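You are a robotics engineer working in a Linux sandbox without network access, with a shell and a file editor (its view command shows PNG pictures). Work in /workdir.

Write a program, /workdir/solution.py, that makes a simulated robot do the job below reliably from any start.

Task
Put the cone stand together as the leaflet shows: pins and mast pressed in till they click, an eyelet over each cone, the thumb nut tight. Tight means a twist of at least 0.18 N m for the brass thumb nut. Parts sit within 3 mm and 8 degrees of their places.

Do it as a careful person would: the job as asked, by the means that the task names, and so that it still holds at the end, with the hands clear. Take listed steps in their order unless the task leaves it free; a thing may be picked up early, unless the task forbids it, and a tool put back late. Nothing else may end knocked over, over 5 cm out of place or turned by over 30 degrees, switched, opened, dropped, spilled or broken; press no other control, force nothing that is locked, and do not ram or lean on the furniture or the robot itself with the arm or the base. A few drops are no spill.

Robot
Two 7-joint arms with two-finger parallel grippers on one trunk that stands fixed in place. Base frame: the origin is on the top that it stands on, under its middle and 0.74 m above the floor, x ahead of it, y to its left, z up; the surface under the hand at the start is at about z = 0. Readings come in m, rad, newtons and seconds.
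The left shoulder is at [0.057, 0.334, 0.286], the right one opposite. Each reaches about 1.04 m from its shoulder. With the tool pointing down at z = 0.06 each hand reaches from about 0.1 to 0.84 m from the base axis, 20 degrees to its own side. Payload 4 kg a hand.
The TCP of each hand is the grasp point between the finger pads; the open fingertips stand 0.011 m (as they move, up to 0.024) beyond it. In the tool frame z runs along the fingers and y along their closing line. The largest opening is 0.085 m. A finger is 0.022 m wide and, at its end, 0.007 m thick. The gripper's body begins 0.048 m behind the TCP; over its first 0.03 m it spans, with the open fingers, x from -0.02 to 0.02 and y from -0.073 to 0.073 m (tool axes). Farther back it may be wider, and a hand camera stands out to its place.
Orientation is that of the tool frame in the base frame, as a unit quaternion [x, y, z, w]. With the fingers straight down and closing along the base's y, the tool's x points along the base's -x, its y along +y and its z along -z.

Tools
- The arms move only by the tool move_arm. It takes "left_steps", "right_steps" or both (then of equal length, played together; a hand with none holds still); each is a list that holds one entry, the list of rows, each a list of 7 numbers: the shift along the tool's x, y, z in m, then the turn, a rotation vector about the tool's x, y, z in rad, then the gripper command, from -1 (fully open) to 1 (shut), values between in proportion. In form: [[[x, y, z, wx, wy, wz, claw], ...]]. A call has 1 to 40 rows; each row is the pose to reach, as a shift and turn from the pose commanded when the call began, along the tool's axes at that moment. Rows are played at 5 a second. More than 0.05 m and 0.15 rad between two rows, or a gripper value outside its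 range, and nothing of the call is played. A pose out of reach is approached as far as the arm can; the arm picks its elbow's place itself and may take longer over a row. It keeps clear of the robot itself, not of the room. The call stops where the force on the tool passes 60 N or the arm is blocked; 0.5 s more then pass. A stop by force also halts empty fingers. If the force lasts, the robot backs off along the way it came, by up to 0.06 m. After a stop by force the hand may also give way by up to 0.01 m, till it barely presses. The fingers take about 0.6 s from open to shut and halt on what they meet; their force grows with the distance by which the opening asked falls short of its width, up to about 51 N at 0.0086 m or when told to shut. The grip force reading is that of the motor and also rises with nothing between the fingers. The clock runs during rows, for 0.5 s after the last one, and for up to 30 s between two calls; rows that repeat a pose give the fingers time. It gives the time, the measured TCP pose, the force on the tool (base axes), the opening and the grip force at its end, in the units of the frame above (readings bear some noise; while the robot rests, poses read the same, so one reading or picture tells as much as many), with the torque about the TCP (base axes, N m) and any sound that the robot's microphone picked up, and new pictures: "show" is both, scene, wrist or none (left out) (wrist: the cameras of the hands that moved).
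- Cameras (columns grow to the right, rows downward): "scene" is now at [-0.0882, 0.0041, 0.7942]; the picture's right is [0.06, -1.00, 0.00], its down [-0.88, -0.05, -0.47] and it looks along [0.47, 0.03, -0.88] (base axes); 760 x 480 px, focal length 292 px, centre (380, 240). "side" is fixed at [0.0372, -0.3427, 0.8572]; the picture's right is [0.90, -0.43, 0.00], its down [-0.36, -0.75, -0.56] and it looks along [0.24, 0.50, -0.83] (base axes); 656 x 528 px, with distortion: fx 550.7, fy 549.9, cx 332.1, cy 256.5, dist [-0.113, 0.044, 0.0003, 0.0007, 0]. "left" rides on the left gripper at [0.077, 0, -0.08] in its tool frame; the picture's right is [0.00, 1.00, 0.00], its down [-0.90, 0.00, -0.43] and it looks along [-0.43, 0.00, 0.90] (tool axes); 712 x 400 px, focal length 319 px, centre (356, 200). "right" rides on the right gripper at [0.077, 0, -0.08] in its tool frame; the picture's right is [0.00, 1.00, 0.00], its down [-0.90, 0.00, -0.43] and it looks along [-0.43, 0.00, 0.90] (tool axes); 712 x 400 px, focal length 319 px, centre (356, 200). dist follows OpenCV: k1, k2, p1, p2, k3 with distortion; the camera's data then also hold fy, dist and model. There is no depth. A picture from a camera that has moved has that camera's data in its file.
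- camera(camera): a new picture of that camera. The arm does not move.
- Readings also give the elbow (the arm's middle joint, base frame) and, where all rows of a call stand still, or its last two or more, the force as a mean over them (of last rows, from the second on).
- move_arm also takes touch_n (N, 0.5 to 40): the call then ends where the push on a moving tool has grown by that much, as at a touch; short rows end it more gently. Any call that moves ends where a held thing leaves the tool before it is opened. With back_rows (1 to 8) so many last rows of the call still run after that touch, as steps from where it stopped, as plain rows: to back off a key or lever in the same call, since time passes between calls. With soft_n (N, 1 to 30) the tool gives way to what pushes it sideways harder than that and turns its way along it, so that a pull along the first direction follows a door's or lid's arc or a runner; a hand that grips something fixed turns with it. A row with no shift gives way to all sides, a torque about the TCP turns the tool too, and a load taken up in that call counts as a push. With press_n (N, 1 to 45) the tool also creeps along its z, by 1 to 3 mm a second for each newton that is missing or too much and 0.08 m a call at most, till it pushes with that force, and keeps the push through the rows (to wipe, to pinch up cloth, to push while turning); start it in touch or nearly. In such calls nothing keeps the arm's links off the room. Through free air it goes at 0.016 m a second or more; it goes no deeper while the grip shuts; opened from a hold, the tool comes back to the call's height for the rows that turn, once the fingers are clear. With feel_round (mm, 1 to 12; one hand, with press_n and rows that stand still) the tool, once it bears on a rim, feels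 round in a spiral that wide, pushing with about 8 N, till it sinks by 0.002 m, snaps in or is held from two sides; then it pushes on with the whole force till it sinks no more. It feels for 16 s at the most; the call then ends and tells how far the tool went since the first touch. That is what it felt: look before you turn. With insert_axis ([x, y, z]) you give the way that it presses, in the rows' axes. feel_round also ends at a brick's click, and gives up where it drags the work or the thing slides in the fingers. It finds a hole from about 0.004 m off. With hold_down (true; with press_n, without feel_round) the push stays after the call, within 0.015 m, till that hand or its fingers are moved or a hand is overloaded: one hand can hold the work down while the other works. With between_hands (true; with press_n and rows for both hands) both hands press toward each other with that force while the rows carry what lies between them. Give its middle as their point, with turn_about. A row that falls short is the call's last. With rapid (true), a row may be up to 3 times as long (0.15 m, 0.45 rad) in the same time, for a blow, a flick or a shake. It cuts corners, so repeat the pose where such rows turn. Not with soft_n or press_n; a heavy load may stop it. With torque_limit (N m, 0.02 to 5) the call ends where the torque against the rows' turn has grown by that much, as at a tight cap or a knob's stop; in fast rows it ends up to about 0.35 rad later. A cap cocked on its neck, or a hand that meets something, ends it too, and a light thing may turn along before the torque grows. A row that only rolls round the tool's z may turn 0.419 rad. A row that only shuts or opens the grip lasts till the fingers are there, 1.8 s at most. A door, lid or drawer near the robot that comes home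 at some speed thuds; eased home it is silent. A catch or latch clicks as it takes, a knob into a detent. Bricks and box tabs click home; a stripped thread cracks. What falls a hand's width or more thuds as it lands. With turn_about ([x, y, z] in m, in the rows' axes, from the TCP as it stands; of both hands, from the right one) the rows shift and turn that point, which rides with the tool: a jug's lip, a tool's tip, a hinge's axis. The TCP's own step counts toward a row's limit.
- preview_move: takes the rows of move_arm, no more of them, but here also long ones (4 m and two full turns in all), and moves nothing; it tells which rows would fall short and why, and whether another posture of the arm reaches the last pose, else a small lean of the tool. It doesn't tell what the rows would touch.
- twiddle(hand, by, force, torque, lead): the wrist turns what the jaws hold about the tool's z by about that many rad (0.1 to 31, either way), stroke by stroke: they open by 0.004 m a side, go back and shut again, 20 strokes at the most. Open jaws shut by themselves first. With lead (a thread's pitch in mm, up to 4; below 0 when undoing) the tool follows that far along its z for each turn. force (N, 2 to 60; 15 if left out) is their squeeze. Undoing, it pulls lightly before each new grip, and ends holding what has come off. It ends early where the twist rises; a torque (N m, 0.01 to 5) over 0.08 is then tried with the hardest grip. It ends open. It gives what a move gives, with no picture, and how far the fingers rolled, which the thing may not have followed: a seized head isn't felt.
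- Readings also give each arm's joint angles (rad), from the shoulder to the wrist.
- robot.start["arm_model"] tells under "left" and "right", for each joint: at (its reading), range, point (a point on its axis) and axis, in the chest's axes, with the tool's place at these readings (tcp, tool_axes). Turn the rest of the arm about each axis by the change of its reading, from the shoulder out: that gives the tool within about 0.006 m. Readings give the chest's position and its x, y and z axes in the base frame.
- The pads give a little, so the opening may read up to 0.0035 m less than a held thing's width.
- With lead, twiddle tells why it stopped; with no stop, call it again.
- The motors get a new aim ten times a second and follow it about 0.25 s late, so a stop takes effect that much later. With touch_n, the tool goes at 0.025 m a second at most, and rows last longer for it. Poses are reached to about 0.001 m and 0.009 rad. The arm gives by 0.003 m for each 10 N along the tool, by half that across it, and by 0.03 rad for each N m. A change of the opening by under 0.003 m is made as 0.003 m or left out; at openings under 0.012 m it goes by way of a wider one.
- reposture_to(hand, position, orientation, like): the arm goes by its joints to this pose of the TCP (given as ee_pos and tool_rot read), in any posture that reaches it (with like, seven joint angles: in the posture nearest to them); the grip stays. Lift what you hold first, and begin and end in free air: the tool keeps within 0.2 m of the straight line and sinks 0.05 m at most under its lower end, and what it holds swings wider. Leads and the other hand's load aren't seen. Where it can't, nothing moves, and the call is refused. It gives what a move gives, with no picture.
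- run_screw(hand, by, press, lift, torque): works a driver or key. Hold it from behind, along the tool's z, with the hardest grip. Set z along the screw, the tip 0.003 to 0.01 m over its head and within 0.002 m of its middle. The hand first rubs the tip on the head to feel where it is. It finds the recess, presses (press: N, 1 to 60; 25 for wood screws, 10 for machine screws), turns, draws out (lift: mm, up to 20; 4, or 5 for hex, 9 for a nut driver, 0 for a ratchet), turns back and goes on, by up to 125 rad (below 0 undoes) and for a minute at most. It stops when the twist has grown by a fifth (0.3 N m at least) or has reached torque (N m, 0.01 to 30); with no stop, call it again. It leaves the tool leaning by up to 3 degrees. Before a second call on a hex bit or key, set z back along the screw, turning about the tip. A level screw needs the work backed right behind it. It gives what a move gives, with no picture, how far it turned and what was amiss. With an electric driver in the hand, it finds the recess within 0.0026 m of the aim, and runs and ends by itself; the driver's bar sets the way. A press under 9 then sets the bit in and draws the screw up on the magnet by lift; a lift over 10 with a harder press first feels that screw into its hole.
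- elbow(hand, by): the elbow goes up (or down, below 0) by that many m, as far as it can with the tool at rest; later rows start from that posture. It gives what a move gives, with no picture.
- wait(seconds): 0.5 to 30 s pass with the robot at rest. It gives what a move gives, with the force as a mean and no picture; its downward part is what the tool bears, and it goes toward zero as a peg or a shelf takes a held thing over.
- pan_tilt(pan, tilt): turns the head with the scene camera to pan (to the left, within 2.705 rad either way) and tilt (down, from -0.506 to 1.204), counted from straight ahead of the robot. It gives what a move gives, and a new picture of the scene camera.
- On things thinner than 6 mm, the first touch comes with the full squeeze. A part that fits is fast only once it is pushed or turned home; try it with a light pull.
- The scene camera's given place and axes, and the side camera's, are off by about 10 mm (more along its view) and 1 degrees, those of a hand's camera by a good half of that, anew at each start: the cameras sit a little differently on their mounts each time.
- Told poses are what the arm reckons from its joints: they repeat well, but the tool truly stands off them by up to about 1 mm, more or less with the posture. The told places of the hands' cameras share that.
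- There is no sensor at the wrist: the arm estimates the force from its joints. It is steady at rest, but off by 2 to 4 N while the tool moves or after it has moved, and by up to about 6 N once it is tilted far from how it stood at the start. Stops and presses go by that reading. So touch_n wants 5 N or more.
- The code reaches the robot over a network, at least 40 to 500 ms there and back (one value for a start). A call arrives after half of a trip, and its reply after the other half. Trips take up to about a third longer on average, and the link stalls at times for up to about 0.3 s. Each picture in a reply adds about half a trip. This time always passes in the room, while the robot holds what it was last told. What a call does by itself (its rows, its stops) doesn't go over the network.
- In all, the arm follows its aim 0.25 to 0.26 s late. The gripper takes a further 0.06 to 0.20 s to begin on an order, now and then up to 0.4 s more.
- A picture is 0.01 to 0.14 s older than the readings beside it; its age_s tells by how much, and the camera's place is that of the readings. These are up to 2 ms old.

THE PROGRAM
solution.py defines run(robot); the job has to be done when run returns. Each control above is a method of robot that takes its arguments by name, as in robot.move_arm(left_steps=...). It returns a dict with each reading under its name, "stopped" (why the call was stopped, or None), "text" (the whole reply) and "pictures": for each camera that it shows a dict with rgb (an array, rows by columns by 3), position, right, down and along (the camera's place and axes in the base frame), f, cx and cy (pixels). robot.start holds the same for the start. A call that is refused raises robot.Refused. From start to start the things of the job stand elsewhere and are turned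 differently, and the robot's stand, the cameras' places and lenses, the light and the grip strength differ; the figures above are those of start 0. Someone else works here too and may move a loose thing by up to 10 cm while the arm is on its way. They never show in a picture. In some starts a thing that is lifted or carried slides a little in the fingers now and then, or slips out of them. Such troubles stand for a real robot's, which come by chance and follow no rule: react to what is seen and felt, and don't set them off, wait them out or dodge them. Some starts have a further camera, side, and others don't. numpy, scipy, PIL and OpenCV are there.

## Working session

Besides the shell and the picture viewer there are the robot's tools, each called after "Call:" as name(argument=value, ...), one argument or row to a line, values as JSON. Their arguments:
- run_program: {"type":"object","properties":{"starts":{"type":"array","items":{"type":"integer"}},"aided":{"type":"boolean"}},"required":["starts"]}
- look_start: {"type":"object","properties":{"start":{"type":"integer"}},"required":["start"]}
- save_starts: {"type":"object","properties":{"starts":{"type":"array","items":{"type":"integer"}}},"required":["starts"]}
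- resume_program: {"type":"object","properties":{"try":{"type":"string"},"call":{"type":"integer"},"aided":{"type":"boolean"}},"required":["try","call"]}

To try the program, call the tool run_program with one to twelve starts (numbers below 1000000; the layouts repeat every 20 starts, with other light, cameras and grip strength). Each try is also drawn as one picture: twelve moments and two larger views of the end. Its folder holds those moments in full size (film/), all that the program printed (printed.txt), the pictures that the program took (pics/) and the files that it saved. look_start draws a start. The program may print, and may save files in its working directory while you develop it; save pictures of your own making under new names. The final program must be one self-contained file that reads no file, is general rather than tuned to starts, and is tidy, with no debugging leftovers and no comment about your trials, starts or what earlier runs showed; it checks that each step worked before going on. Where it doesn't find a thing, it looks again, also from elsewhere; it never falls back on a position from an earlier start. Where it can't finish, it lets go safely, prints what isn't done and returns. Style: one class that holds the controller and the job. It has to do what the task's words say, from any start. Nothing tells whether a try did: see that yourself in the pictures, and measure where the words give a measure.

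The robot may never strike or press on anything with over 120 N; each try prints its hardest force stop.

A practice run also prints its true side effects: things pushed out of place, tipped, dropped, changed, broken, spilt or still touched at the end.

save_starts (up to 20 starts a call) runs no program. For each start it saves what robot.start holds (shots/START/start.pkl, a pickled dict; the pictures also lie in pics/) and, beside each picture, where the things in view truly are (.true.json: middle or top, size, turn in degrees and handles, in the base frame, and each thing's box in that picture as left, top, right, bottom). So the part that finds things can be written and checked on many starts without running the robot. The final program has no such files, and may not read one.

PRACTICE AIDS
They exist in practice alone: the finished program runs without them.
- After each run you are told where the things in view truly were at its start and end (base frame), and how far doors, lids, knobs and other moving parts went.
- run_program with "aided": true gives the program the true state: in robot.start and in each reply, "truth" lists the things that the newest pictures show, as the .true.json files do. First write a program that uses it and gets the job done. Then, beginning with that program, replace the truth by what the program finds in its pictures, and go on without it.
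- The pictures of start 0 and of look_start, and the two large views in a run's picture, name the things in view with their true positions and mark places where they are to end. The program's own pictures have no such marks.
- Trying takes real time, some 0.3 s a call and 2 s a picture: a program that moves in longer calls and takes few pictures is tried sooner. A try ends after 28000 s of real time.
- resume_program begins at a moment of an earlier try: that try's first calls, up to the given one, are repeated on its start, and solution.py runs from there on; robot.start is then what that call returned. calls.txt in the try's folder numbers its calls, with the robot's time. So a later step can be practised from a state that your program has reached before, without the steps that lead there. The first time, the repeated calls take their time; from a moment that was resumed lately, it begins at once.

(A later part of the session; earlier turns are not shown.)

```bash
cd /workdir && cat dev/c_arm.py dev/e_motion.py
```

```text
# ---------------------------------------------------------------- the arms and the room that they take

HANDS = ("left", "right")
FULL_OPENING, FINGER_ROOM = 0.085, 0.007
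UPPER_ARM, FOREARM, WRIST = 0.421, 0.314, 0.309
TOOL_DOWN = np.diag([-1.0, 1.0, -1.0, 1.0])
YAWS = np.arange(12) * np.pi / 6
SWIVELS = np.array([0, 0.4, -0.4, 0.8, -0.8, 1.2, -1.2])
LINK_BALLS, INNER_BALLS = 21, 10
# Spots on the pads that may bear on a part (x, back from the tips), the surest first.
PAD_SPOTS = np.array([(0, 10), (0, 7), (4, 6), (-4, 6), (0, 3.5), (4, 3), (-4, 3), (7.5, 3), (-7.5, 3)]) * MM
# Where an idle hand may wait, from its shoulder. The right one has the room's corner beside it.
RESTING_PLACES = {"left": [(x, y) for x in (0.02, 0.12, 0.22, 0.3) for y in (0.02, 0.14, 0.25)],
                  "right": [(x, y) for x in (0.15, 0.22, 0.3) for y in (-0.12, -0.04, 0.04, 0.12)]}


def other_hand(hand):
    return HANDS[hand == "left"]


def clicked(reply):
    heard = [line for line in reply["text"].splitlines() if line.startswith("heard")]
    return any(sound in line for line in heard for sound in ("snap", "click"))


def make_arm(start, hand):
    model, chest, tool = start["arm_model"][hand], np.eye(4), np.eye(4)
    chest[:3, :3], chest[:3, 3] = np.transpose(start["chest axes"]), start["chest position"]
    tool[:3, :3] = Rotation.from_matrix(np.transpose(model["tool_axes"])).as_matrix()
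    tool[:3, 3] = model["tcp"]
    return Rec(at=np.array(model["at"]), limits=np.array(model["range"]), tool=chest @ tool,
               points=carry(chest, [*model["point"], model["tcp"]]),
               axes=unit(np.array(model["axis"]) @ chest[:3, :3].T))


def unfold(arm, joints):
    """For postures (n, 7): the joints' points and axes, and the tool's poses."""
    turn = np.tile(np.eye(3), (len(joints), 1, 1))
    points, axes = [np.tile(arm.points[0], (len(joints), 1))], []
    for i, axis in enumerate(arm.axes):
        axes.append(turn @ axis)
        turn = turn @ Rotation.from_rotvec(axis * (joints[:, i:i + 1] - arm.at[i])).as_matrix()
        points.append(points[-1] + turn @ (arm.points[i + 1] - arm.points[i]))
    tools = np.tile(np.eye(4), (len(joints), 1, 1))
    tools[:, :3, :3], tools[:, :3, 3] = turn @ arm.tool[:3, :3], points[-1]
    return np.stack(points[:7], 1), np.stack(axes, 1), tools


def plain_postures(arm, goals):
    """Rough postures for these tool poses, with the elbow straight above the arm's line."""
    wrist = goals[:, :3, 3] - WRIST * goals[:, :3, 2] - arm.points[1]
    joints = np.zeros((len(goals), 7))
    joints[:, 0] = arm.axes[0, 2] * np.arctan2(wrist[:, 1], wrist[:, 0])
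    joints[:, 3] = bend = np.arccos(np.clip(
        (norm(wrist) ** 2 - UPPER_ARM ** 2 - FOREARM ** 2) / (2 * UPPER_ARM * FOREARM), -0.9, 0.98))
    joints[:, 1] = (np.arctan2(norm(wrist[:, :2]), wrist[:, 2])
                    - np.arctan2(FOREARM * np.sin(bend), UPPER_ARM + FOREARM * np.cos(bend)))
    _, axes, tools = unfold(arm, joints)
    pitching = np.cross(axes[:, 5], tools[:, :3, 2])
    ahead, down, aside = [(goals[:, :3, 2] * axis).sum(1) for axis in (tools[:, :3, 2], pitching, np.cross(axes[:, 4], pitching))]
    way = np.where(np.abs(np.arctan2(aside, down)) < 2.0, 1, -1)
    joints[:, 4], joints[:, 5] = np.arctan2(way * aside, way * down), np.arctan2(way * np.hypot(down, aside), ahead)
    _, axes, tools = unfold(arm, joints)
    now, wanted = tools[:, :3, 0], goals[:, :3, 0]
    joints[:, 6] = np.arctan2((np.cross(now, wanted) * axes[:, 6]).sum(1), (now * wanted).sum(1))
    return joints


def solve(arm, goals, swivel, guess=None):
    """Postures for these tool poses with the third joint at `swivel`, and which of them can be had."""
    joints = plain_postures(arm, goals) if guess is None else np.tile(guess, (len(goals), 1))
    free = [0, 1, 3, 4, 5, 6]
    for _ in range(16):
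        joints[:, 2] += np.clip(swivel - joints[:, 2], -0.15, 0.15)
        points, axes, tools = unfold(arm, joints)
        turn = Rotation.from_matrix(goals[:, :3, :3] @ tools[:, :3, :3].swapaxes(1, 2)).as_rotvec()
        error = np.c_[goals[:, :3, 3] - tools[:, :3, 3], 0.2 * turn]
        slope = np.concatenate([np.cross(axes, tools[:, None, :3, 3] - points), 0.2 * axes], 2)[:, free]
        step = np.linalg.solve(slope @ slope.swapaxes(1, 2) + 1e-4 * np.eye(6), slope @ error[..., None])
        joints[:, free] += np.clip(step[..., 0], -0.4, 0.4)
    joints = wrap(joints)
    spare = np.array([0.05, 0.05, 0.05, 0.025, 0.05, 0.05, 0.15]) if guess is None else 0
    within = (joints > arm.limits[:, 0] + spare) & (joints < arm.limits[:, 1] - spare)
    return joints, within.all(1) & (norm(error) < MM)


def tip_depth(opening):
    """How far the fingertips stand beyond the TCP."""
    return np.sqrt(0.0571 ** 2 - (opening / 2 - 0.005) ** 2) - 0.0323


def balls(low, high, radius):
    """Spheres (x, y, z, radius) that fill a box given in mm."""
    axes = [np.linspace(a + radius, b - radius, 1 + int(np.ceil((b - a - 2 * radius) / (1.3 * radius) - 0.01)))
            for a, b in zip(low, high)]
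    return np.stack(np.meshgrid(*axes, [radius]), -1).reshape(-1, 4) * MM


def hand_balls(opening):
    half, tip = opening / MM / 2, tip_depth(opening) / MM
    finger = np.vstack([[(x * MM, (half + y) * MM, tip * MM, 0) for x in (-11, 11) for y in (0, 7)],
                        balls((-12, half, tip - 16), (12, half + 8, tip), 4), balls((-12, half, tip - 40), (12, half + 13, tip - 10), 6.5),
                        balls((-19, half, tip - 66), (19, half + 35, tip - 34), 16)])
    return np.vstack([finger, finger * [1, -1, 1, 1],
                      balls((-20, -66 - half / 5, -105), (20, 66 + half / 5, -48), 20),
                      balls((-40, -40, -180), (40, 40, -70), 40),
                      balls((35, -48, -152), (80, 48, -114), 19),
                      balls((38, -20, -113), (109, 20, -73), 20),
                      balls((-57, -16, -116), (-37, 16, -74), 10)])


def carried_balls(tools, spheres):
    """Spheres that ride on the tool, at each of its poses: (n, m, 4)."""
    places = spheres[:, :3] @ tools[:, :3, :3].swapaxes(1, 2) + tools[:, None, :3, 3]
    return np.concatenate([places, np.tile(spheres[:, 3:], (len(tools), 1, 1))], 2)


def arm_balls(arm, joints, riders):
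    """Spheres round the links, from the foot out, and those that ride on the tool: (n, m, 4)."""
    points, _, tools = unfold(arm, joints)
    line = [points[:, 0] * [1, 1, 0.2], points[:, 1], points[:, 3], points[:, 5], points[:, 6]]
    links = np.stack([a + t * (b - a) for a, b, count in zip(line, line[1:], (4, 8, 6, 3))
                      for t in np.arange(count) / count], 1)
    radii = np.r_[[0.052] * 4, [0.062] * 2, [0.052] * 5, [0.062] * 3, [0.05] * 6, 0.046]
    return np.concatenate([np.concatenate([links, np.tile(radii[:, None], (len(joints), 1, 1))], 2), carried_balls(tools, riders)], 1)


def low_points(places):
    """Each of these places on the table as a set of one sphere, just over it and without size."""
    return np.c_[places + 8 * MM * UP, np.zeros(len(places))][:, None]


def gap_to_table(spheres):
    """The least gap under each set of spheres (n, m, 4); the bulky ones keep some more."""
    return (spheres[..., 2] - spheres[..., 3] - 6 * MM * (spheres[..., 3] > 8 * MM)).min(1)


def gap_to_body(spheres, body, pose, enough=0.08):
    """The least gap between each set of spheres (n, m, 4) and a body."""
    local, radii = carry(inverse(pose), spheres[..., :3]), spheres[..., 3]
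    gap = np.full(radii.shape, enough)
    near = norm(local - body.middle) - body.radius - radii < enough
    for solid in body.solids:
        outside = (local[near] @ solid.planes[:, :3].T - solid.planes[:, 3]).max(1, initial=-np.inf)
        gap[near] = np.minimum(gap[near], outside - radii[near])
    return gap.min(1)


def gap_between(first, second):
    """The least gap between sets of spheres (n, m, 4) and (n or 1, k, 4)."""
    first, second = np.float32(first), np.float32(second)
    a, b = first[..., :3], second[..., :3]
    squares = (a * a).sum(2)[:, :, None] + (b * b).sum(2)[:, None] - 2 * a @ b.swapaxes(1, 2)
    return (np.sqrt(np.maximum(squares, 0)) - first[:, :, None, 3] - second[:, None, :, 3]).min((1, 2))


def fitting_grip(part, tilt):
    """The tool's pose in the frame of a part that it is to fit, tilted about its closing line."""
    return pinch((0, part.tips + 11 * MM * abs(np.sin(tilt)), part.width), tilt, (0, 0))


def pinch(hold, tilt, spot):
    """The tool's pose in a part's frame, with that spot of the pads (x, back from the tips) on a hold."""
    return frame((hold[0], 0, hold[1]), (0, tilt, 0)) @ TOOL_DOWN @ frame((-spot[0], 0, spot[1] - tip_depth(hold[2])))


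def slant(load):
    """How far a part with this pose in the tool's frame is tilted against the fingers."""
    return np.pi - lean(load)


def turns_of(pose, sides):
    return [pose @ upright((0, 0, 0), 2 * np.pi * i / sides) for i in range(sides)]


class ConeStandJob:
    """Drives the robot and puts the cone stand together.

    `things` holds where each thing is: its pose on a carrier (the base, the block or a hand) or,
    without one, in the robot's base frame. A step that goes wrong raises RuntimeError.
    """

    def __init__(self, robot):
        self.robot = robot
        self.state = dict(robot.start)
        self.arms = {hand: make_arm(robot.start, hand) for hand in HANDS}
        self.claw = {hand: -1.0 for hand in HANDS}
        self.aims = {}
        self.mounts = {}
        self.things = {name: Rec(on=None, pose=None, lost=True) for name in SOUGHT}
        self.things.update({name: Rec(on="block", pose=pose, lost=False) for name, pose in IN_BLOCK.items()})
        self.head_error = None
        self.table_end = 1.0
        self.fallen = set()
        self.decoys = []
        self.shunned = []
        self.doubts = set()
        self.busy = None

    # ------------------------------------------------------------ the robot's controls

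    def call(self, control, **arguments):
        try:
            reply = getattr(self.robot, control)(**arguments)
        except self.robot.Refused as refusal:
            raise RuntimeError(f"{control} was refused: {refusal}") from refusal
        self.state.update(reply)
        return reply

    def tool(self, hand):
        return frame(self.state[hand + "_ee_pos"], Rotation.from_quat(self.state[hand + "_tool_rot"]).as_rotvec())

    def joints(self, hand):
        return np.array(self.state[hand + "_joint angles"])

    def bears(self, hand):
        """Whether the hand pushes on something, by more than the reading can be off."""
        return norm(self.state[hand + "_contact_force"]) > 15

    def play(self, hand, rows, **options):
        steps = [[[float(value) for value in (*row, self.claw[hand])] for row in rows]]
        return self.call("move_arm", **{hand + "_steps": steps}, **options)

    def set_fingers(self, hand, opening):
        claw = float(np.clip(1 - 2 * opening / FULL_OPENING, -1, 1))
        if claw != self.claw[hand]:
            self.claw[hand] = claw
            self.play(hand, np.zeros((2, 6)))

    def glide(self, hand, goal, step=0.02, **options):
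        """Moves the tool straight to a pose. Rows count from the last aim, where that is known."""
        change = inverse(self.aims.pop(hand, self.tool(hand))) @ goal
        way = np.r_[change[:3, 3], turn_of(change)]
        count = int(np.clip(np.ceil(max(norm(way[:3]) / step, norm(way[3:]) / 0.08)), 1, 39))
        reply = self.play(hand, np.minimum(np.arange(1, count + 2) / count, 1)[:, None] * way, **options)
        if not reply["stopped"] and distance(self.tool(hand), goal) < 1.5 * MM:
            self.aims[hand] = goal
        self.check_load(hand)
        return reply

    def reach(self, hand, goal):
        """Moves straight through free air, and makes sure that the tool got there."""
        for _ in range(3):
            if hand in self.aims and distance(self.aims[hand], goal) < 0.2 * MM:
                return
            if self.glide(hand, goal)["stopped"] or self.bears(hand):
                break
        if distance(self.tool(hand), goal) > 3 * MM or self.bears(hand):
            self.shunned.append((hand, goal))
            raise RuntimeError(f"the {hand} hand fell short of its aim")

    def lower(self, hand, goal):
        """Goes down to a pose slowly, and stops at a touch."""
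        before = self.state[hand + "_contact_force"][2]
        for _ in range(3):
            reply = self.glide(hand, goal, 4 * MM, touch_n=10)
            if not reply["stopped"] or reply[hand + "_contact_force"][2] > before + 5:
                return

    def rise(self, hand, height):
        self.glide(hand, shifted(self.tool(hand), height * UP), 0.01)

    def press(self, hand, force, rows=np.zeros((8, 6)), **options):
        """Pushes straight down with that force; tells whether a click was heard."""
        self.aims.pop(hand, None)
        down = [float(value) for value in -self.tool(hand)[2, :3]]
        reply = self.play(hand, rows, press_n=force, insert_axis=down, **options)
        self.check_load(hand)
        return clicked(reply)

    # ------------------------------------------------------------ where things are

    def place_of(self, name):
        if name in HANDS:
            return self.tool(name)
        thing = self.things[name]
        return thing.pose if thing.on is None else self.place_of(thing.on) @ thing.pose

    def middle_of(self, name):
        return carry(self.place_of(name), PARTS[name].body.middle)

    def seat_of(self, name):
        return self.place_of("base") @ STEPS[name].seat

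    def perch_of(self, name):
        """Where the part stands if it has caught on its counterpart without going in."""
        return shifted(self.seat_of(name), (STEPS[name].entry - STEPS[name].seat[2, 3] - 2 * MM) * UP)

    def begun(self, name):
        """Whether the part is so far in or on its counterpart that it stays there."""
        place, seat = self.place_of(name), self.seat_of(name)
        return norm((place - seat)[:2, 3]) < 3 * MM and lean(place) < 0.15 and seat[2, 3] - 0.01 < place[2, 3] < STEPS[name].inside

    def riders(self, carrier):
        return [name for name, thing in self.things.items() if thing.on == carrier]

    def standing(self, without=()):
        """The body and pose of each thing whose place is known and that no hand holds."""
        return [(PARTS[name].body, self.place_of(name)) for name, thing in self.things.items()
                if name not in without and thing.on not in HANDS and not self.things[thing.on or name].lost]

    def walls(self):
        """The wall behind the leaflet, and the room beyond the table's right end."""
        leaflet = self.things["leaflet"]
        return [] if leaflet.lost else [(WALL, leaflet.pose), (SIDE_WALL, leaflet.pose @ frame((self.table_end, 0, 0)))]

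    def obstacles(self, without=()):
        return [(HEAD_POST, np.eye(4)), *self.walls(), *self.standing(("leaflet", *without))]

    def lose(self, name):
        """From now on the part may lie anywhere and any way up."""
        self.things[name] = Rec(on=None, pose=self.place_of(name), lost=True)
        self.fallen.add(name)

    def check_load(self, hand):
        for name in self.riders(hand):
            if self.state[hand + "_width"] < 0.6 * self.things[name].width:
                self.lose(name)
                raise RuntimeError(f"the {name} slipped out of the fingers")

    def tool_balls(self, hand, opening=None):
        """Spheres round a hand and what it holds, in the tool's frame."""
        spheres = [hand_balls(self.state[hand + "_width"] if opening is None else opening)]
        for name in self.riders(hand):
            points = carry(self.things[name].pose, PARTS[name].body.edges[::8, :3])
            spheres.append(np.c_[points, np.full(len(points), 2 * MM)])
        return np.vstack(spheres)

    def gaps(self, hand, joints, riders, without=()):
        """For postures (n, 7), the gap to each thing in the room, to the robot and to the table."""
        spheres = arm_balls(self.arms[hand], joints, riders)
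        other = other_hand(hand)
        if other in without:
            idle = arm_balls(self.arms[other], np.zeros((1, 7)), riders)[:, :INNER_BALLS + 3]
        else:
            idle = arm_balls(self.arms[other], self.joints(other)[None], self.tool_balls(other))
        return np.column_stack([*[gap_to_body(spheres, *body) for body in self.obstacles(without)],
                                gap_between(spheres, idle) - 0.01,
                                gap_between(spheres[:, LINK_BALLS:], spheres[:, :INNER_BALLS]),
                                gap_to_table(spheres[:, INNER_BALLS:])])

    # ------------------------------------------------------------ choosing postures and ways

    def stance(self, hand, poses, riders, without=(), lifts=(0,), costs=0.0, along_tool=False):
        """Of these tool poses, the one that leaves most room on the way down to it, and the cost of each."""
        arm, count = self.arms[hand], (len(SWIVELS), len(poses), len(lifts))
        goals = np.array([shifted(pose, lift * (-pose[:3, 2] if along_tool else UP)) for pose in poses for lift in lifts] * len(SWIVELS))
        joints, possible = solve(arm, goals, np.repeat(SWIVELS, len(poses) * len(lifts)))
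        joints, usable = joints.reshape(*count, 7), possible.reshape(count).all(2)
        usable &= np.ptp(joints, axis=2).max(2) < 1.5
        usable &= [not any(h == hand and distance(pose, bad) < 0.03 + max(lifts) and distance(pose, bad, level=True) < 0.03
                           for h, bad in self.shunned) for pose in poses]
        if not usable.any():
            return Rec(cost=np.inf, each=np.full(len(poses), np.inf))
        gaps = self.gaps(hand, joints[usable].reshape(-1, 7), riders, without)
        gaps = gaps.reshape(usable.sum(), len(lifts), -1).min(1)
        cost = np.full(count[:2], np.inf)
        cost[usable] = np.where(gaps.min(1) > MM, 3 * (np.clip(1 - gaps / 0.03, 0, 1) ** 2).sum(1), np.inf)
        cost += (costs + 0.5 * np.abs(SWIVELS)[:, None] + 0.08 * np.abs(joints[:, :, 0] - self.joints(hand)).max(2)
                 + np.clip(np.abs(joints[:, :, 0, 6]) - 2.3, 0, 1) + 3 * np.clip(-0.2 - joints[..., 1].min(2), 0, 1)
                 + 4 * np.clip(1.0 - joints[..., 3].min(2), 0, 1) + 6 * np.clip(0.35 - np.abs(joints[..., 5]).min(2), 0, 1))
        swivel, best = np.unravel_index(cost.argmin(), cost.shape)
        return Rec(cost=cost.min(), each=cost.min(0), hand=hand, index=best, pose=poses[best], swivel=SWIVELS[swivel],
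                   joints=joints[swivel, best])

    def room_on_way(self, hand, first, last):
        """The least gap on each of these ways by the joints."""
        ways = first[:, None] + np.linspace(0, 1, 20)[:, None] * (last - first)[:, None]
        return self.gaps(hand, ways.reshape(-1, 7), self.tool_balls(hand)).reshape(len(ways), -1).min(1)

    def route(self, hand, goal, swivel):
        """A free way to a pose, as low as is safe: how far to rise first, and the postures to pass."""
        arm, now, lifts = self.arms[hand], self.joints(hand), np.array([0, 0.03, 0.06, 0.1, 0.14, 0.19])
        first, can_rise = solve(arm, np.array([shifted(self.tool(hand), lift * UP) for lift in lifts]), now[2], now)
        last, can_end = solve(arm, np.array([shifted(goal, lift * UP) for lift in lifts]), swivel)
        first[0], can_rise[0] = now, True
        gaps = [self.gaps(hand, joints, self.tool_balls(hand)).min(1) for joints in (first, last)]
        for possible, gap in zip((can_rise, can_end), gaps):
            possible &= np.minimum.accumulate(gap) > min(gap[0], 0) - 2 * MM
        up, down = np.nonzero(can_rise[:, None] & can_end)
        if len(up) == 0:
            return None
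        room = self.room_on_way(hand, first[up], last[down])
        best = np.argmin(lifts[up] + lifts[down] + 30 * np.clip(0.035 - room, 0, 1))
        way = Rec(rise=lifts[up[best]], drop=lifts[down[best]], postures=[last[down[best]]], room=room[best])
        if way.room < 0.025:
            up, down = [np.argmax(np.where(possible, np.minimum(gap, 0.04), -1)) for possible, gap in zip((can_rise, can_end), gaps)]
            detours = (first[up] + last[down]) / 2 + np.array(
                [(swing, pitch, 0, bend, 0, -pitch - bend, roll * (last[down, 6] - first[up, 6]))
                 for swing in (0, 0.35, -0.35, 0.7, -0.7) for pitch, bend in ((0, 0), (-0.2, 0), (-0.3, 0.3), (0.15, -0.5))
                 for roll in (0, 0.5, -0.5)])
            detours = detours[(np.abs(detours) < arm.limits[:, 1] - 0.05).all(1) & (detours[:, 1] > -0.35)]
            if len(detours):
                room = np.minimum(self.room_on_way(hand, first[up] + 0 * detours, detours),
                                  self.room_on_way(hand, detours, last[down] + 0 * detours))
                best = np.argmax(np.minimum(room, 0.035))
                if room[best] > way.room + 5 * MM:
                    way = Rec(rise=lifts[up], drop=lifts[down], postures=[detours[best], last[down]], room=room[best])
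        return way if way.room > 4 * MM else None

    def travel(self, hand, goal, swivel, opening=None):
        """Goes to a pose: straight up, across by the joints, and straight down. Fingers narrow before, and widen after."""
        if opening is not None and opening < self.state[hand + "_width"]:
            self.set_fingers(hand, opening)
        way = self.route(hand, goal, swivel)
        if way is None:
            self.shunned.append((hand, goal))
            raise RuntimeError(f"the {hand} hand has no free way")
        if way.rise:
            self.reach(hand, shifted(self.tool(hand), way.rise * UP))
        for posture in way.postures:
            before = self.joints(hand)
            if not self.take_posture(hand, posture):
                self.shunned.append((hand, goal))
                self.take_posture(hand, before)
                raise RuntimeError(f"the {hand} arm didn't get through")
        self.reach(hand, goal)
        if opening is not None:
            self.set_fingers(hand, opening)

    def take_posture(self, hand, posture, halvings=3):
        """Goes to a posture by the joints, in shorter legs where the whole way is refused; tells whether it got there."""
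        pose = unfold(self.arms[hand], posture[None])[2][0]
        self.aims.pop(hand, None)
        try:
            reply = self.call("reposture_to", hand=hand, position=pose[:3, 3].tolist(), like=posture.tolist(),
                              orientation=Rotation.from_matrix(pose[:3, :3]).as_quat().tolist())
        except RuntimeError:
            legs = ((self.joints(hand) + posture) / 2, posture)
            return halvings > 0 and all(self.take_posture(hand, leg, halvings - 1) for leg in legs)
        if distance(self.tool(hand), pose) < 1.5 * MM:
            self.aims[hand] = pose
        self.check_load(hand)
        return not reply["stopped"]

    def make_room(self, hand, postures):
        """Takes the other arm out of the way of these postures, and of the way to them."""
        other, now, self.busy = other_hand(hand), self.joints(hand), hand
        ways = np.vstack([np.linspace(now, posture, 5) for posture in postures])
        needed = arm_balls(self.arms[hand], ways, hand_balls(FULL_OPENING)[::3]).reshape(1, -1, 4)
        arm, riders = self.arms[other], self.tool_balls(other)
        if gap_between(arm_balls(arm, self.joints(other)[None], riders)[:, INNER_BALLS:], needed)[0] > 0.09:
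            return
        shoulder = arm.points[0]
        poses = np.array([upright((shoulder[0] + x, shoulder[1] + y, z), yaw) @ TOOL_DOWN
                          for x, y in RESTING_PLACES[other] for z in (0.34, 0.42) for yaw in np.arange(6) * np.pi / 3])
        room = gap_between(arm_balls(arm, solve(arm, poses, 0)[0], riders)[:, INNER_BALLS:], needed)
        for _ in range(3):
            rest = self.stance(other, poses, riders, costs=20 * np.clip(0.16 - room, 0, 1))
            with suppress(RuntimeError):
                if rest.cost < np.inf and distance(rest.pose, self.tool(other)) > 0.02:
                    self.travel(other, rest.pose, rest.swivel)
                return
```

```bash
cd /workdir && cat dev/f_see.py dev/f_look.py
```

```text
    # ------------------------------------------------------------ seeing

    def view_of(self, camera, picture):
        """A picture, screened where the robot itself stands in it."""
        view = make_view(picture)
        view.camera, view.pose = camera, view.told @ self.mounts.get(camera, np.eye(4))
        view.doubt = np.repeat([0.3 * MM, 0.001] if camera in self.mounts else [8 * MM, 0.015], 3)
        solids = [solid.corners for solid in HEAD_POST.solids[:3]]
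        for hand in HANDS:
            opening = self.state[hand + "_width"]
            spheres = arm_balls(self.arms[hand], self.joints(hand)[None], hand_balls(opening))[0]
            solids += ball_solids(spheres[:LINK_BALLS - 3] if hand == camera else spheres)
            solids += [carry(self.tool(hand), corners) for corners in finger_solids(opening)]
        view = screened(view, solids, 1 if camera in self.mounts else 4 if camera == "scene" else 10)
        if camera == "scene" and self.head_error is not None:
            view.pose = shifted(view.pose, self.head_error)
        return view

    def look(self, camera):
        return self.view_of(camera, self.call("camera", camera=camera)["pictures"][camera])

    def body_of(self, name):
        """A thing with all that rides on it. The pins in the block tell which way round it lies."""
        riders = {rider: moved(PARTS[rider].body, self.things[rider].pose) for rider in self.riders(name)}
        body = joined(PARTS[name].body, riders.values())
        if name == "block":
            body.marks = body.marks + [riders[rider].marks[0] for rider in riders if rider != "mast"]
        return body

    def past_loads(self, view):
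        """The view, screened where the hands hold something."""
        return screened(view, [solid for hand in HANDS for name in self.riders(hand)
                               for solid in body_solids(PARTS[name].body, self.place_of(name))], 3)

    def open_places(self, name, step, around, radius, bodies, shun_decoys):
        """Places on the table, near a point, that none of these bodies takes up."""
        places = np.stack(np.meshgrid(np.arange(-0.15, 0.8, step), np.arange(-0.85, 0.7, step), [0]), -1).reshape(-1, 3)
        places = places[norm(places[:, :2] - around[:2]) < radius]
        for place in [place for decoy, place in self.decoys if decoy == name and shun_decoys]:
            places = places[norm(places[:, :2] - place[:2]) > 0.02]
        for body, pose in bodies:
            places = places[gap_to_body(low_points(places), body, pose) > 2 * MM]
        return places

    def locate(self, name, view, radius):
        """The best fit of a thing in the picture, within `radius` of where it was last; None without a good one."""
        part, thing, body, view = PARTS[name], self.things[name], self.body_of(name), self.past_loads(view)
        fits = []
        if not thing.lost:
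            fit = fit_on_table(view, body, thing.pose, (5 if view.camera in self.mounts else 9) * MM)
            if fit.support > 0.55 and fit.colour > 0.15 and fit.share > 0.12:
                if fit.support > 0.7:
                    return fit
                fits.append(changed(fit, score=fit.score + 0.1))
        last = next((pose for pose in (thing.pose, self.things["base"].pose) if pose is not None), frame((0.25, 0, 0)))
        if name not in self.fallen:
            step = np.clip(body.radius / 14, 4 * MM, 0.014)
            span = np.pi / 2 if thing.pose is not None else np.pi / part.sides
            yaws = [0] if part.sides == ROUND else heading(last) + np.arange(-span, span, 1.3 * step / body.radius)
            others = self.standing((name, *self.riders(name))) + self.walls()[:name != "leaflet"]
            places = self.open_places(name, step, last[:3, 3], radius, others, view.camera == "scene")
            for guess in best_poses([view], body, np.eye(4), yaws, places, 4):
                fit = fit_on_table(view, body, guess, 1.5 * step)
                if fit.support > 0.55 and fit.score > 0.33 and fit.share > 0.3:
                    fits.append(fit)
        return max(fits, key=lambda fit: fit.score - 0.6 * norm(fit.pose[:2, 3] - last[:2, 3]), default=None)

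    def locate_fallen(self, name, views, radius):
        """The best fit in these pictures of a part that may lie any way up, on the table, the base or the block."""
        part, last = STEPS[name], self.middle_of(name)
        hiding = [solid for thing in self.standing((name, "base", "block", "leaflet")) for solid in body_solids(*thing)]
        views = [steel_apart(screened(view, hiding, 2), self.place_of("base"), self.place_of("leaflet")) for view in views]
        step = np.clip(part.body.radius / 14, 4 * MM, 6 * MM)
        floors = [self.open_places(name, step, last, radius, self.walls(), len(views) == 1)]
        for carrier, heights in FLOORS.items():
            over = gap_to_body(low_points(floors[0]), PARTS[carrier].body, self.place_of(carrier)) < 5 * MM
            floors += [floors[0][over] + height * MM * UP for height in heights[:len(views)]]
        guesses = [] if self.things[name].lost else [self.place_of(name)]
        if len(views) > 1 and norm((last - self.seat_of(name)[:3, 3])[:2]) < 0.04:
            guesses += [self.perch_of(name) @ frame(turn=tip) for tip in [0 * UP, *np.c_[ring(0.4, sides=10), np.zeros(10)]]]
        for rest in part.rests:
            sides = part.sides if abs(rest[2, 2]) > 0.999 else 1
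            yaws = [0] if sides == ROUND else np.arange(0, 2 * np.pi / sides, min(1.3 * step / part.body.radius, 0.4))
            guesses += best_poses(views, part.body, rest, yaws, np.vstack(floors), 7)
        fits = sorted((fit_anyhow(views, part, guess, 1.5 * step, last) for guess in guesses), key=lambda fit: -fit.score)
        if len(views) > 1:
            fits = [polished(views, part, fit, last) for fit in fits[:3]]
        return max(fits, key=lambda fit: fit.score, default=Rec(score=0.0))

    def sight(self, name, view, radius):
        """Keeps a thing's place if it shows near the last one. The first that a hand sees tells how far off the head's camera is."""
        thing, fit = self.things[name], self.locate(name, view, radius)
        if fit is None:
            return None
        if view.camera in HANDS and self.head_error is None and not thing.lost and name != "leaflet":
            self.head_error = fit.pose[:3, 3] - thing.pose[:3, 3]
            for other in self.things.values():
                if other.on is None and not other.lost:
                    other.pose = shifted(other.pose, self.head_error)
        self.things[name] = Rec(on=None, pose=fit.pose, lost=False, seen_by=view.camera)
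        return fit

    def spot(self, name, view):
        """Measures a thing, or its carrier, that a hand's picture should show; gives the fit, or None if it doesn't show."""
        name = self.things[name].on or name
        thing, fit = self.things[name], self.sight(name, view, 0.16)
        if fit is None and name not in self.fallen:
            thing.lost = True
            if thing.seen_by == "scene":
                self.decoys.append((name, thing.pose[:3, 3]))
        self.refresh(view, name)
        return fit

    def refresh(self, view, but=None):
        """Measures anew whatever stands in plain view of a hand."""
        for name, thing in self.things.items():
            if name != but and thing.on is None and not thing.lost:
                pixels = project(view, carry(thing.pose, PARTS[name].body.edges[:, :3]))
                if sample(view.free, pixels).mean() > (0.2 if name == "leaflet" else 0.7):
                    self.sight(name, view, 0.05 if name == "leaflet" else 0.13)

    def measure_table(self, view):
        """Finds how far the table is seen to reach on the leaflet's right; it reaches past the right arm."""
        along = np.arange(0.25, 1.0, 0.01)
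        points = np.stack(np.meshgrid(along, np.arange(-0.4, 0.05, 0.01), [0], indexing="ij"), -1)[:, :, 0]
        pixels = project(view, carry(self.place_of("leaflet"), points))
        seen = (sample(view.likeness["table"] * view.free, pixels) > 0.5).sum(1) > 5
        arm = arm_balls(self.arms["right"], self.joints("right")[None], hand_balls(0))[0]
        self.table_end = along[seen].max(initial=carry(inverse(self.place_of("leaflet")), arm[:, :3])[:, 0].max() + 0.12)

    def adjust_mount(self, hand, fits):
        """Finds the seat of the hand's camera that makes these fits of the base agree."""
        seen = [project(fit.view, carry(fit.pose, BASE.corners)) for fit in fits]

        def guess(values):
            return ([changed(fit.view, pose=fit.view.told @ frame(values[:3], values[3:6])) for fit in fits],
                    fits[-1].pose @ upright((*values[6:8], 0), values[8]))

        def errors(values):
            views, base = guess(values)
            misses = [project(view, carry(base, BASE.corners)) - pixels for view, pixels in zip(views, seen)]
            return np.r_[np.ravel(misses) / 8, values[:6] / views[0].doubt]

        views, base = guess(least_squares(errors, np.zeros(9)).x)
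        fit = fit_edges(views, self.body_of("base"), base, [0.01, 0.01, 0, 0, 0, 0.1], views[0].doubt, [5, 3.5, 3, 2, 1.5, 1.5])
        if fit.support < 0.55:
            raise RuntimeError(f"the {hand} hand's views of the base don't agree")
        self.mounts[hand] = inverse(views[0].told) @ views[0].pose @ fit.mount
        self.things["base"].pose = fit.pose

    def measure_load(self, name, view):
        """Measures how the part sits in the fingers, where it may have slid or swung; tells whether it shows."""
        thing = self.things[name]
        tool, pads = self.tool(thing.on), frame((0, 0, tip_depth(thing.width) - 0.01))
        plain, view = [changed(each, pose=inverse(tool) @ view.pose)
                       for each in (view, played_down(view, self.body_of("base"), self.place_of("base")))]
        body, fits = moved(PARTS[name].body, thing.pose), []
        trials = [(0, 0.4 * MM, 0.005, 0.05), (0, 3 * MM, 0.05, 0.0), (0.05, 3 * MM, 0.05, -0.03), (-0.05, 3 * MM, 0.05, -0.03)]
        for swing, shift, turn, merit in trials + [(swing, 3 * MM, 0.1, -0.08) for swing in (0.2, -0.2, 0.45, -0.45, 0.7, -0.7)]:
            if swing and max(fit.score for fit in fits) > 0.72:
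                break
            for slide in np.arange(-4, 29, 4) * MM:
                guess = shifted(pads @ frame(turn=(0, swing, 0)) @ inverse(pads), -slide * tool[2, :3])
                fit = fit_edges([view], body, guess, [shift, 0.3 * MM, 2 * MM, 0.004, turn, 0.004], view.doubt, [9, 7, 5, 3, 2, 1.5, 1.5])
                fits.append(changed(fit, score=fit.support + merit - 3 * norm(fit.pose[:3, 3])))
        best = max(fits, key=lambda fit: fit.score)
        shows = fit_edges([changed(plain, pose=plain.pose @ best.mount)], body, best.pose, np.zeros(6), np.zeros(6), [1.5]).support > 0.45
        if shows:
            thing.pose = best.pose @ thing.pose
        return shows

    def measure_seated(self, name, view):
        """The fit of a part on its way into its place on the base, at the height where it shows best."""
        part, seat = STEPS[name], self.seat_of(name)
        socket = [changed(moved(BASE, inverse(part.seat)), edges=BASE.edges[:0])] if name == "mast" else []
        fits = [fit_edges([view], joined(part.body, socket), shifted(seat, rise * UP), [0.5 * MM, 0.5 * MM, 3 * MM, 0.01, 0.01, 0.05],
                          view.doubt, [6, 4, 3, 2, 1.5, 1.5]) for rise in np.arange(0, 21, 4) * MM]
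        best = max(fits, key=lambda fit: fit.support - 3 * fit.pose[2, 3])
        colour = colour_scores([view], changed(part.body, marks=part.body.marks[:1]), best.pose[None])[0]
        return changed(best, support=best.support * min(colour / 0.4, 1))

    # ------------------------------------------------------------ looking for things

    def survey(self):
        """Finds every thing in the pictures of the start, and looks round for those that they miss."""
        views = {camera: self.view_of(camera, self.robot.start["pictures"][camera]) for camera in ("scene", *HANDS)}
        for name in SOUGHT:
            self.sight(name, views["scene"], 0.7)
        self.find("leaflet")
        self.measure_table(views["scene"])
        for hand in HANDS:
            self.refresh(views[hand])
        for name in SOUGHT:
            self.find(name)

    def look_from(self, hands, poses, costs):
        """A hand's picture from the best of these tool poses; None if there is no getting there."""
        loads = {hand: self.riders(hand) for hand in HANDS}
        plan = cheapest(self.stance(hand, poses, self.tool_balls(hand) if loads[hand] else hand_balls(FULL_OPENING),
                                    (other_hand(hand),), costs=costs + 3 * (hand not in self.mounts))
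                        for hand in hands if not loads[other_hand(hand)])
        if plan.cost == np.inf:
            return None
        try:
            self.make_room(plan.hand, plan.joints)
            self.travel(plan.hand, plan.pose, plan.swivel, None if loads[plan.hand] else FULL_OPENING)
        except RuntimeError as trouble:
            if self.riders(plan.hand) != loads[plan.hand]:
                raise
            print(f"Can't look from there: {trouble}.")
            return None
        return self.look(plan.hand)

    def views_round(self, place, heights):
        """One hand's pictures of a place from different sides, with the tool at these heights or a little over."""
        hands, sides = HANDS, []
        options = np.array(list(product((0, 0.05, 0.1), (0.05, -0.02, 0.12), YAWS)))
        for height in heights:
            poses = np.array([upright((*place[:2], height + more), yaw) @ TOOL_DOWN @ frame((back, 0, 0)) for more, back, yaw in options])
            costs = 15 * options[:, 0] + 20 * np.abs(options[:, 1] - 0.05)
            view = self.look_from(hands, poses, costs + sum(3 * np.clip(poses[:, :3, 0] @ side + 0.3, 0, 2) for side in sides))
            if view is not None:
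                hands = [view.camera]
                sides.append(self.tool(view.camera)[:3, 0])
                yield view

    def lookouts(self, last):
        """Pictures from elsewhere: the head's and the hands' from above, those nearest to a thing's last pose first."""
        if self.things["leaflet"].lost:
            pan, tilt = self.state["head pan, tilt"]
            for turn, nod in ((0, -0.3), (-0.5, -0.1), (0.5, -0.1), (0, 0)):
                yield self.view_of("scene", self.call("pan_tilt", pan=pan + turn, tilt=tilt + nod)["pictures"]["scene"])
            return
        places = carry(self.place_of("leaflet"), [(x, y, 0) for x in (0, 0.2, -0.2, 0.36, -0.36) for y in (-0.24, -0.42)])
        if last is not None:
            yield from self.views_round(last[:3, 3], (0.28, 0.28))
            places = sorted(places, key=lambda place: norm(place - last[:3, 3]))
        for place in places:
            yield self.look("scene")
            yield from self.views_round(place, (0.28,))

    def find(self, name):
        """Makes sure that the place of the thing, or of its carrier, is known."""
        name = self.things[name].on or name
        last = self.things[name].pose
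        if not self.things[name].lost:
            return
        near_seat = name in self.fallen and norm((last - self.seat_of(name))[:2, 3]) < 0.04
        if near_seat and (self.seen_in_place(name) or self.inspect(name, self.perch_of(name))):
            return
        for least in (0.45, 0.4, 0.33):
            if any(self.search(name, view, least) for view in self.lookouts(last)):
                return
            self.decoys = []
            if name in STEPS and last is not None:
                self.fallen.add(name)
        raise LookupError(f"the {name} isn't to be seen")

    def search(self, name, view, least):
        """Looks for a lost thing all over a picture; tells whether it was found."""
        if name not in self.fallen:
            return self.sight(name, view, 0.7) is not None
        fit = self.locate_fallen(name, [view], 0.7)
        return fit.score > least - 0.15 and self.inspect(name, fit.pose, least)

    def inspect(self, name, guess, least=0.45, follow=True):
        """Measures from three sides how a part lies that should be near this pose; tells whether it is there."""
        last, self.things[name] = self.things[name], Rec(on=None, pose=guess, lost=False)
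        place, top = self.middle_of(name), max(STEPS[name].top, carry(guess, STEPS[name].body.corners)[:, 2].max())
        heights = max(top + 0.06, 0.13) + np.array([0.05, 0, 0]) + 0.02 * (name == "mast")
        views = list(self.views_round(place, heights))
        while views and views[0].camera not in self.mounts:
            self.calibrate(views[0].camera)
            views = list(self.views_round(place, heights))
        fit = self.locate_fallen(name, views, 0.1) if len(views) > 1 else Rec(score=0.0)
        if fit.score < least:
            self.things[name] = changed(last, lost=True)
            self.decoys.append((name, place))
            return False
        sunk = -carry(fit.level, STEPS[name].body.corners)[:, 2].min(initial=0)
        self.things[name] = Rec(on=None, pose=shifted(fit.level, sunk * UP), lost=False)
        if follow and norm(self.middle_of(name) - place) > 0.07:
            return self.inspect(name, self.place_of(name), least, follow=False)
        return True

    def seen_in_place(self, name, least=0.5):
        """Looks from up to three sides whether the part is in or on its counterpart, and how far up it stands."""
        part, last, fits = STEPS[name], self.things[name], []
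        self.things[name] = Rec(on="base", pose=part.seat, lost=False)
        height = part.entry + part.top + 0.04
        for view in chain([self.look(self.busy)], self.views_round(self.seat_of(name)[:3, 3], (height, height))):
            self.sight("base", view, 0.1)
            fits.append(self.measure_seated(name, view))
            if fits[-1].support > 0.6 and fits[-1].pose[2, 3] < part.seat[2, 3] + 2.5 * MM:
                fits = fits[-1:]
                break
        best = max(fits, key=lambda fit: fit.support)
        if best.support > least:
            self.things[name].pose = shifted(part.seat, max(best.pose[2, 3] - part.seat[2, 3], 0) * UP)
        else:
            self.things[name] = last
            self.lose(name)
        return best.support > least

    def calibrate(self, hand):
        """Learns how the hand's camera really sits, from views of the base all round."""
        for more in (0, 0.04, 0.08, 0.02):
            fits = []
            rolls = np.array([2.3, 0.8, -0.8, -2.3]) * (1 if self.joints(hand)[6] > 0 else -1)
            for roll, wanted, aside in zip(rolls, (0.25, 0.13, 0.21, 0.13), (0, 0.03, -0.04, -0.02)):
                self.find("base")
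                poses = np.array([upright((*self.place_of("base")[:2, 3], height), yaw) @ TOOL_DOWN @ frame((more / 2, aside, 0))
                                  for height in (0.13, 0.17, 0.21, 0.25) for yaw in np.arange(18) * np.pi / 9])
                costs = np.abs(solve(self.arms[hand], poses, 0)[0][:, 6] - roll) + 10 * np.abs(poses[:, 2, 3] - wanted - more)
                view = self.look_from([hand], poses, costs)
                fits.append(view and self.spot("base", view))
                if fits[-1] is None or distance(fits[0].pose, fits[-1].pose) > 0.035:
                    break
            else:
                return self.adjust_mount(hand, fits)
        raise RuntimeError(f"the {hand} hand gets no good views of the base")
```

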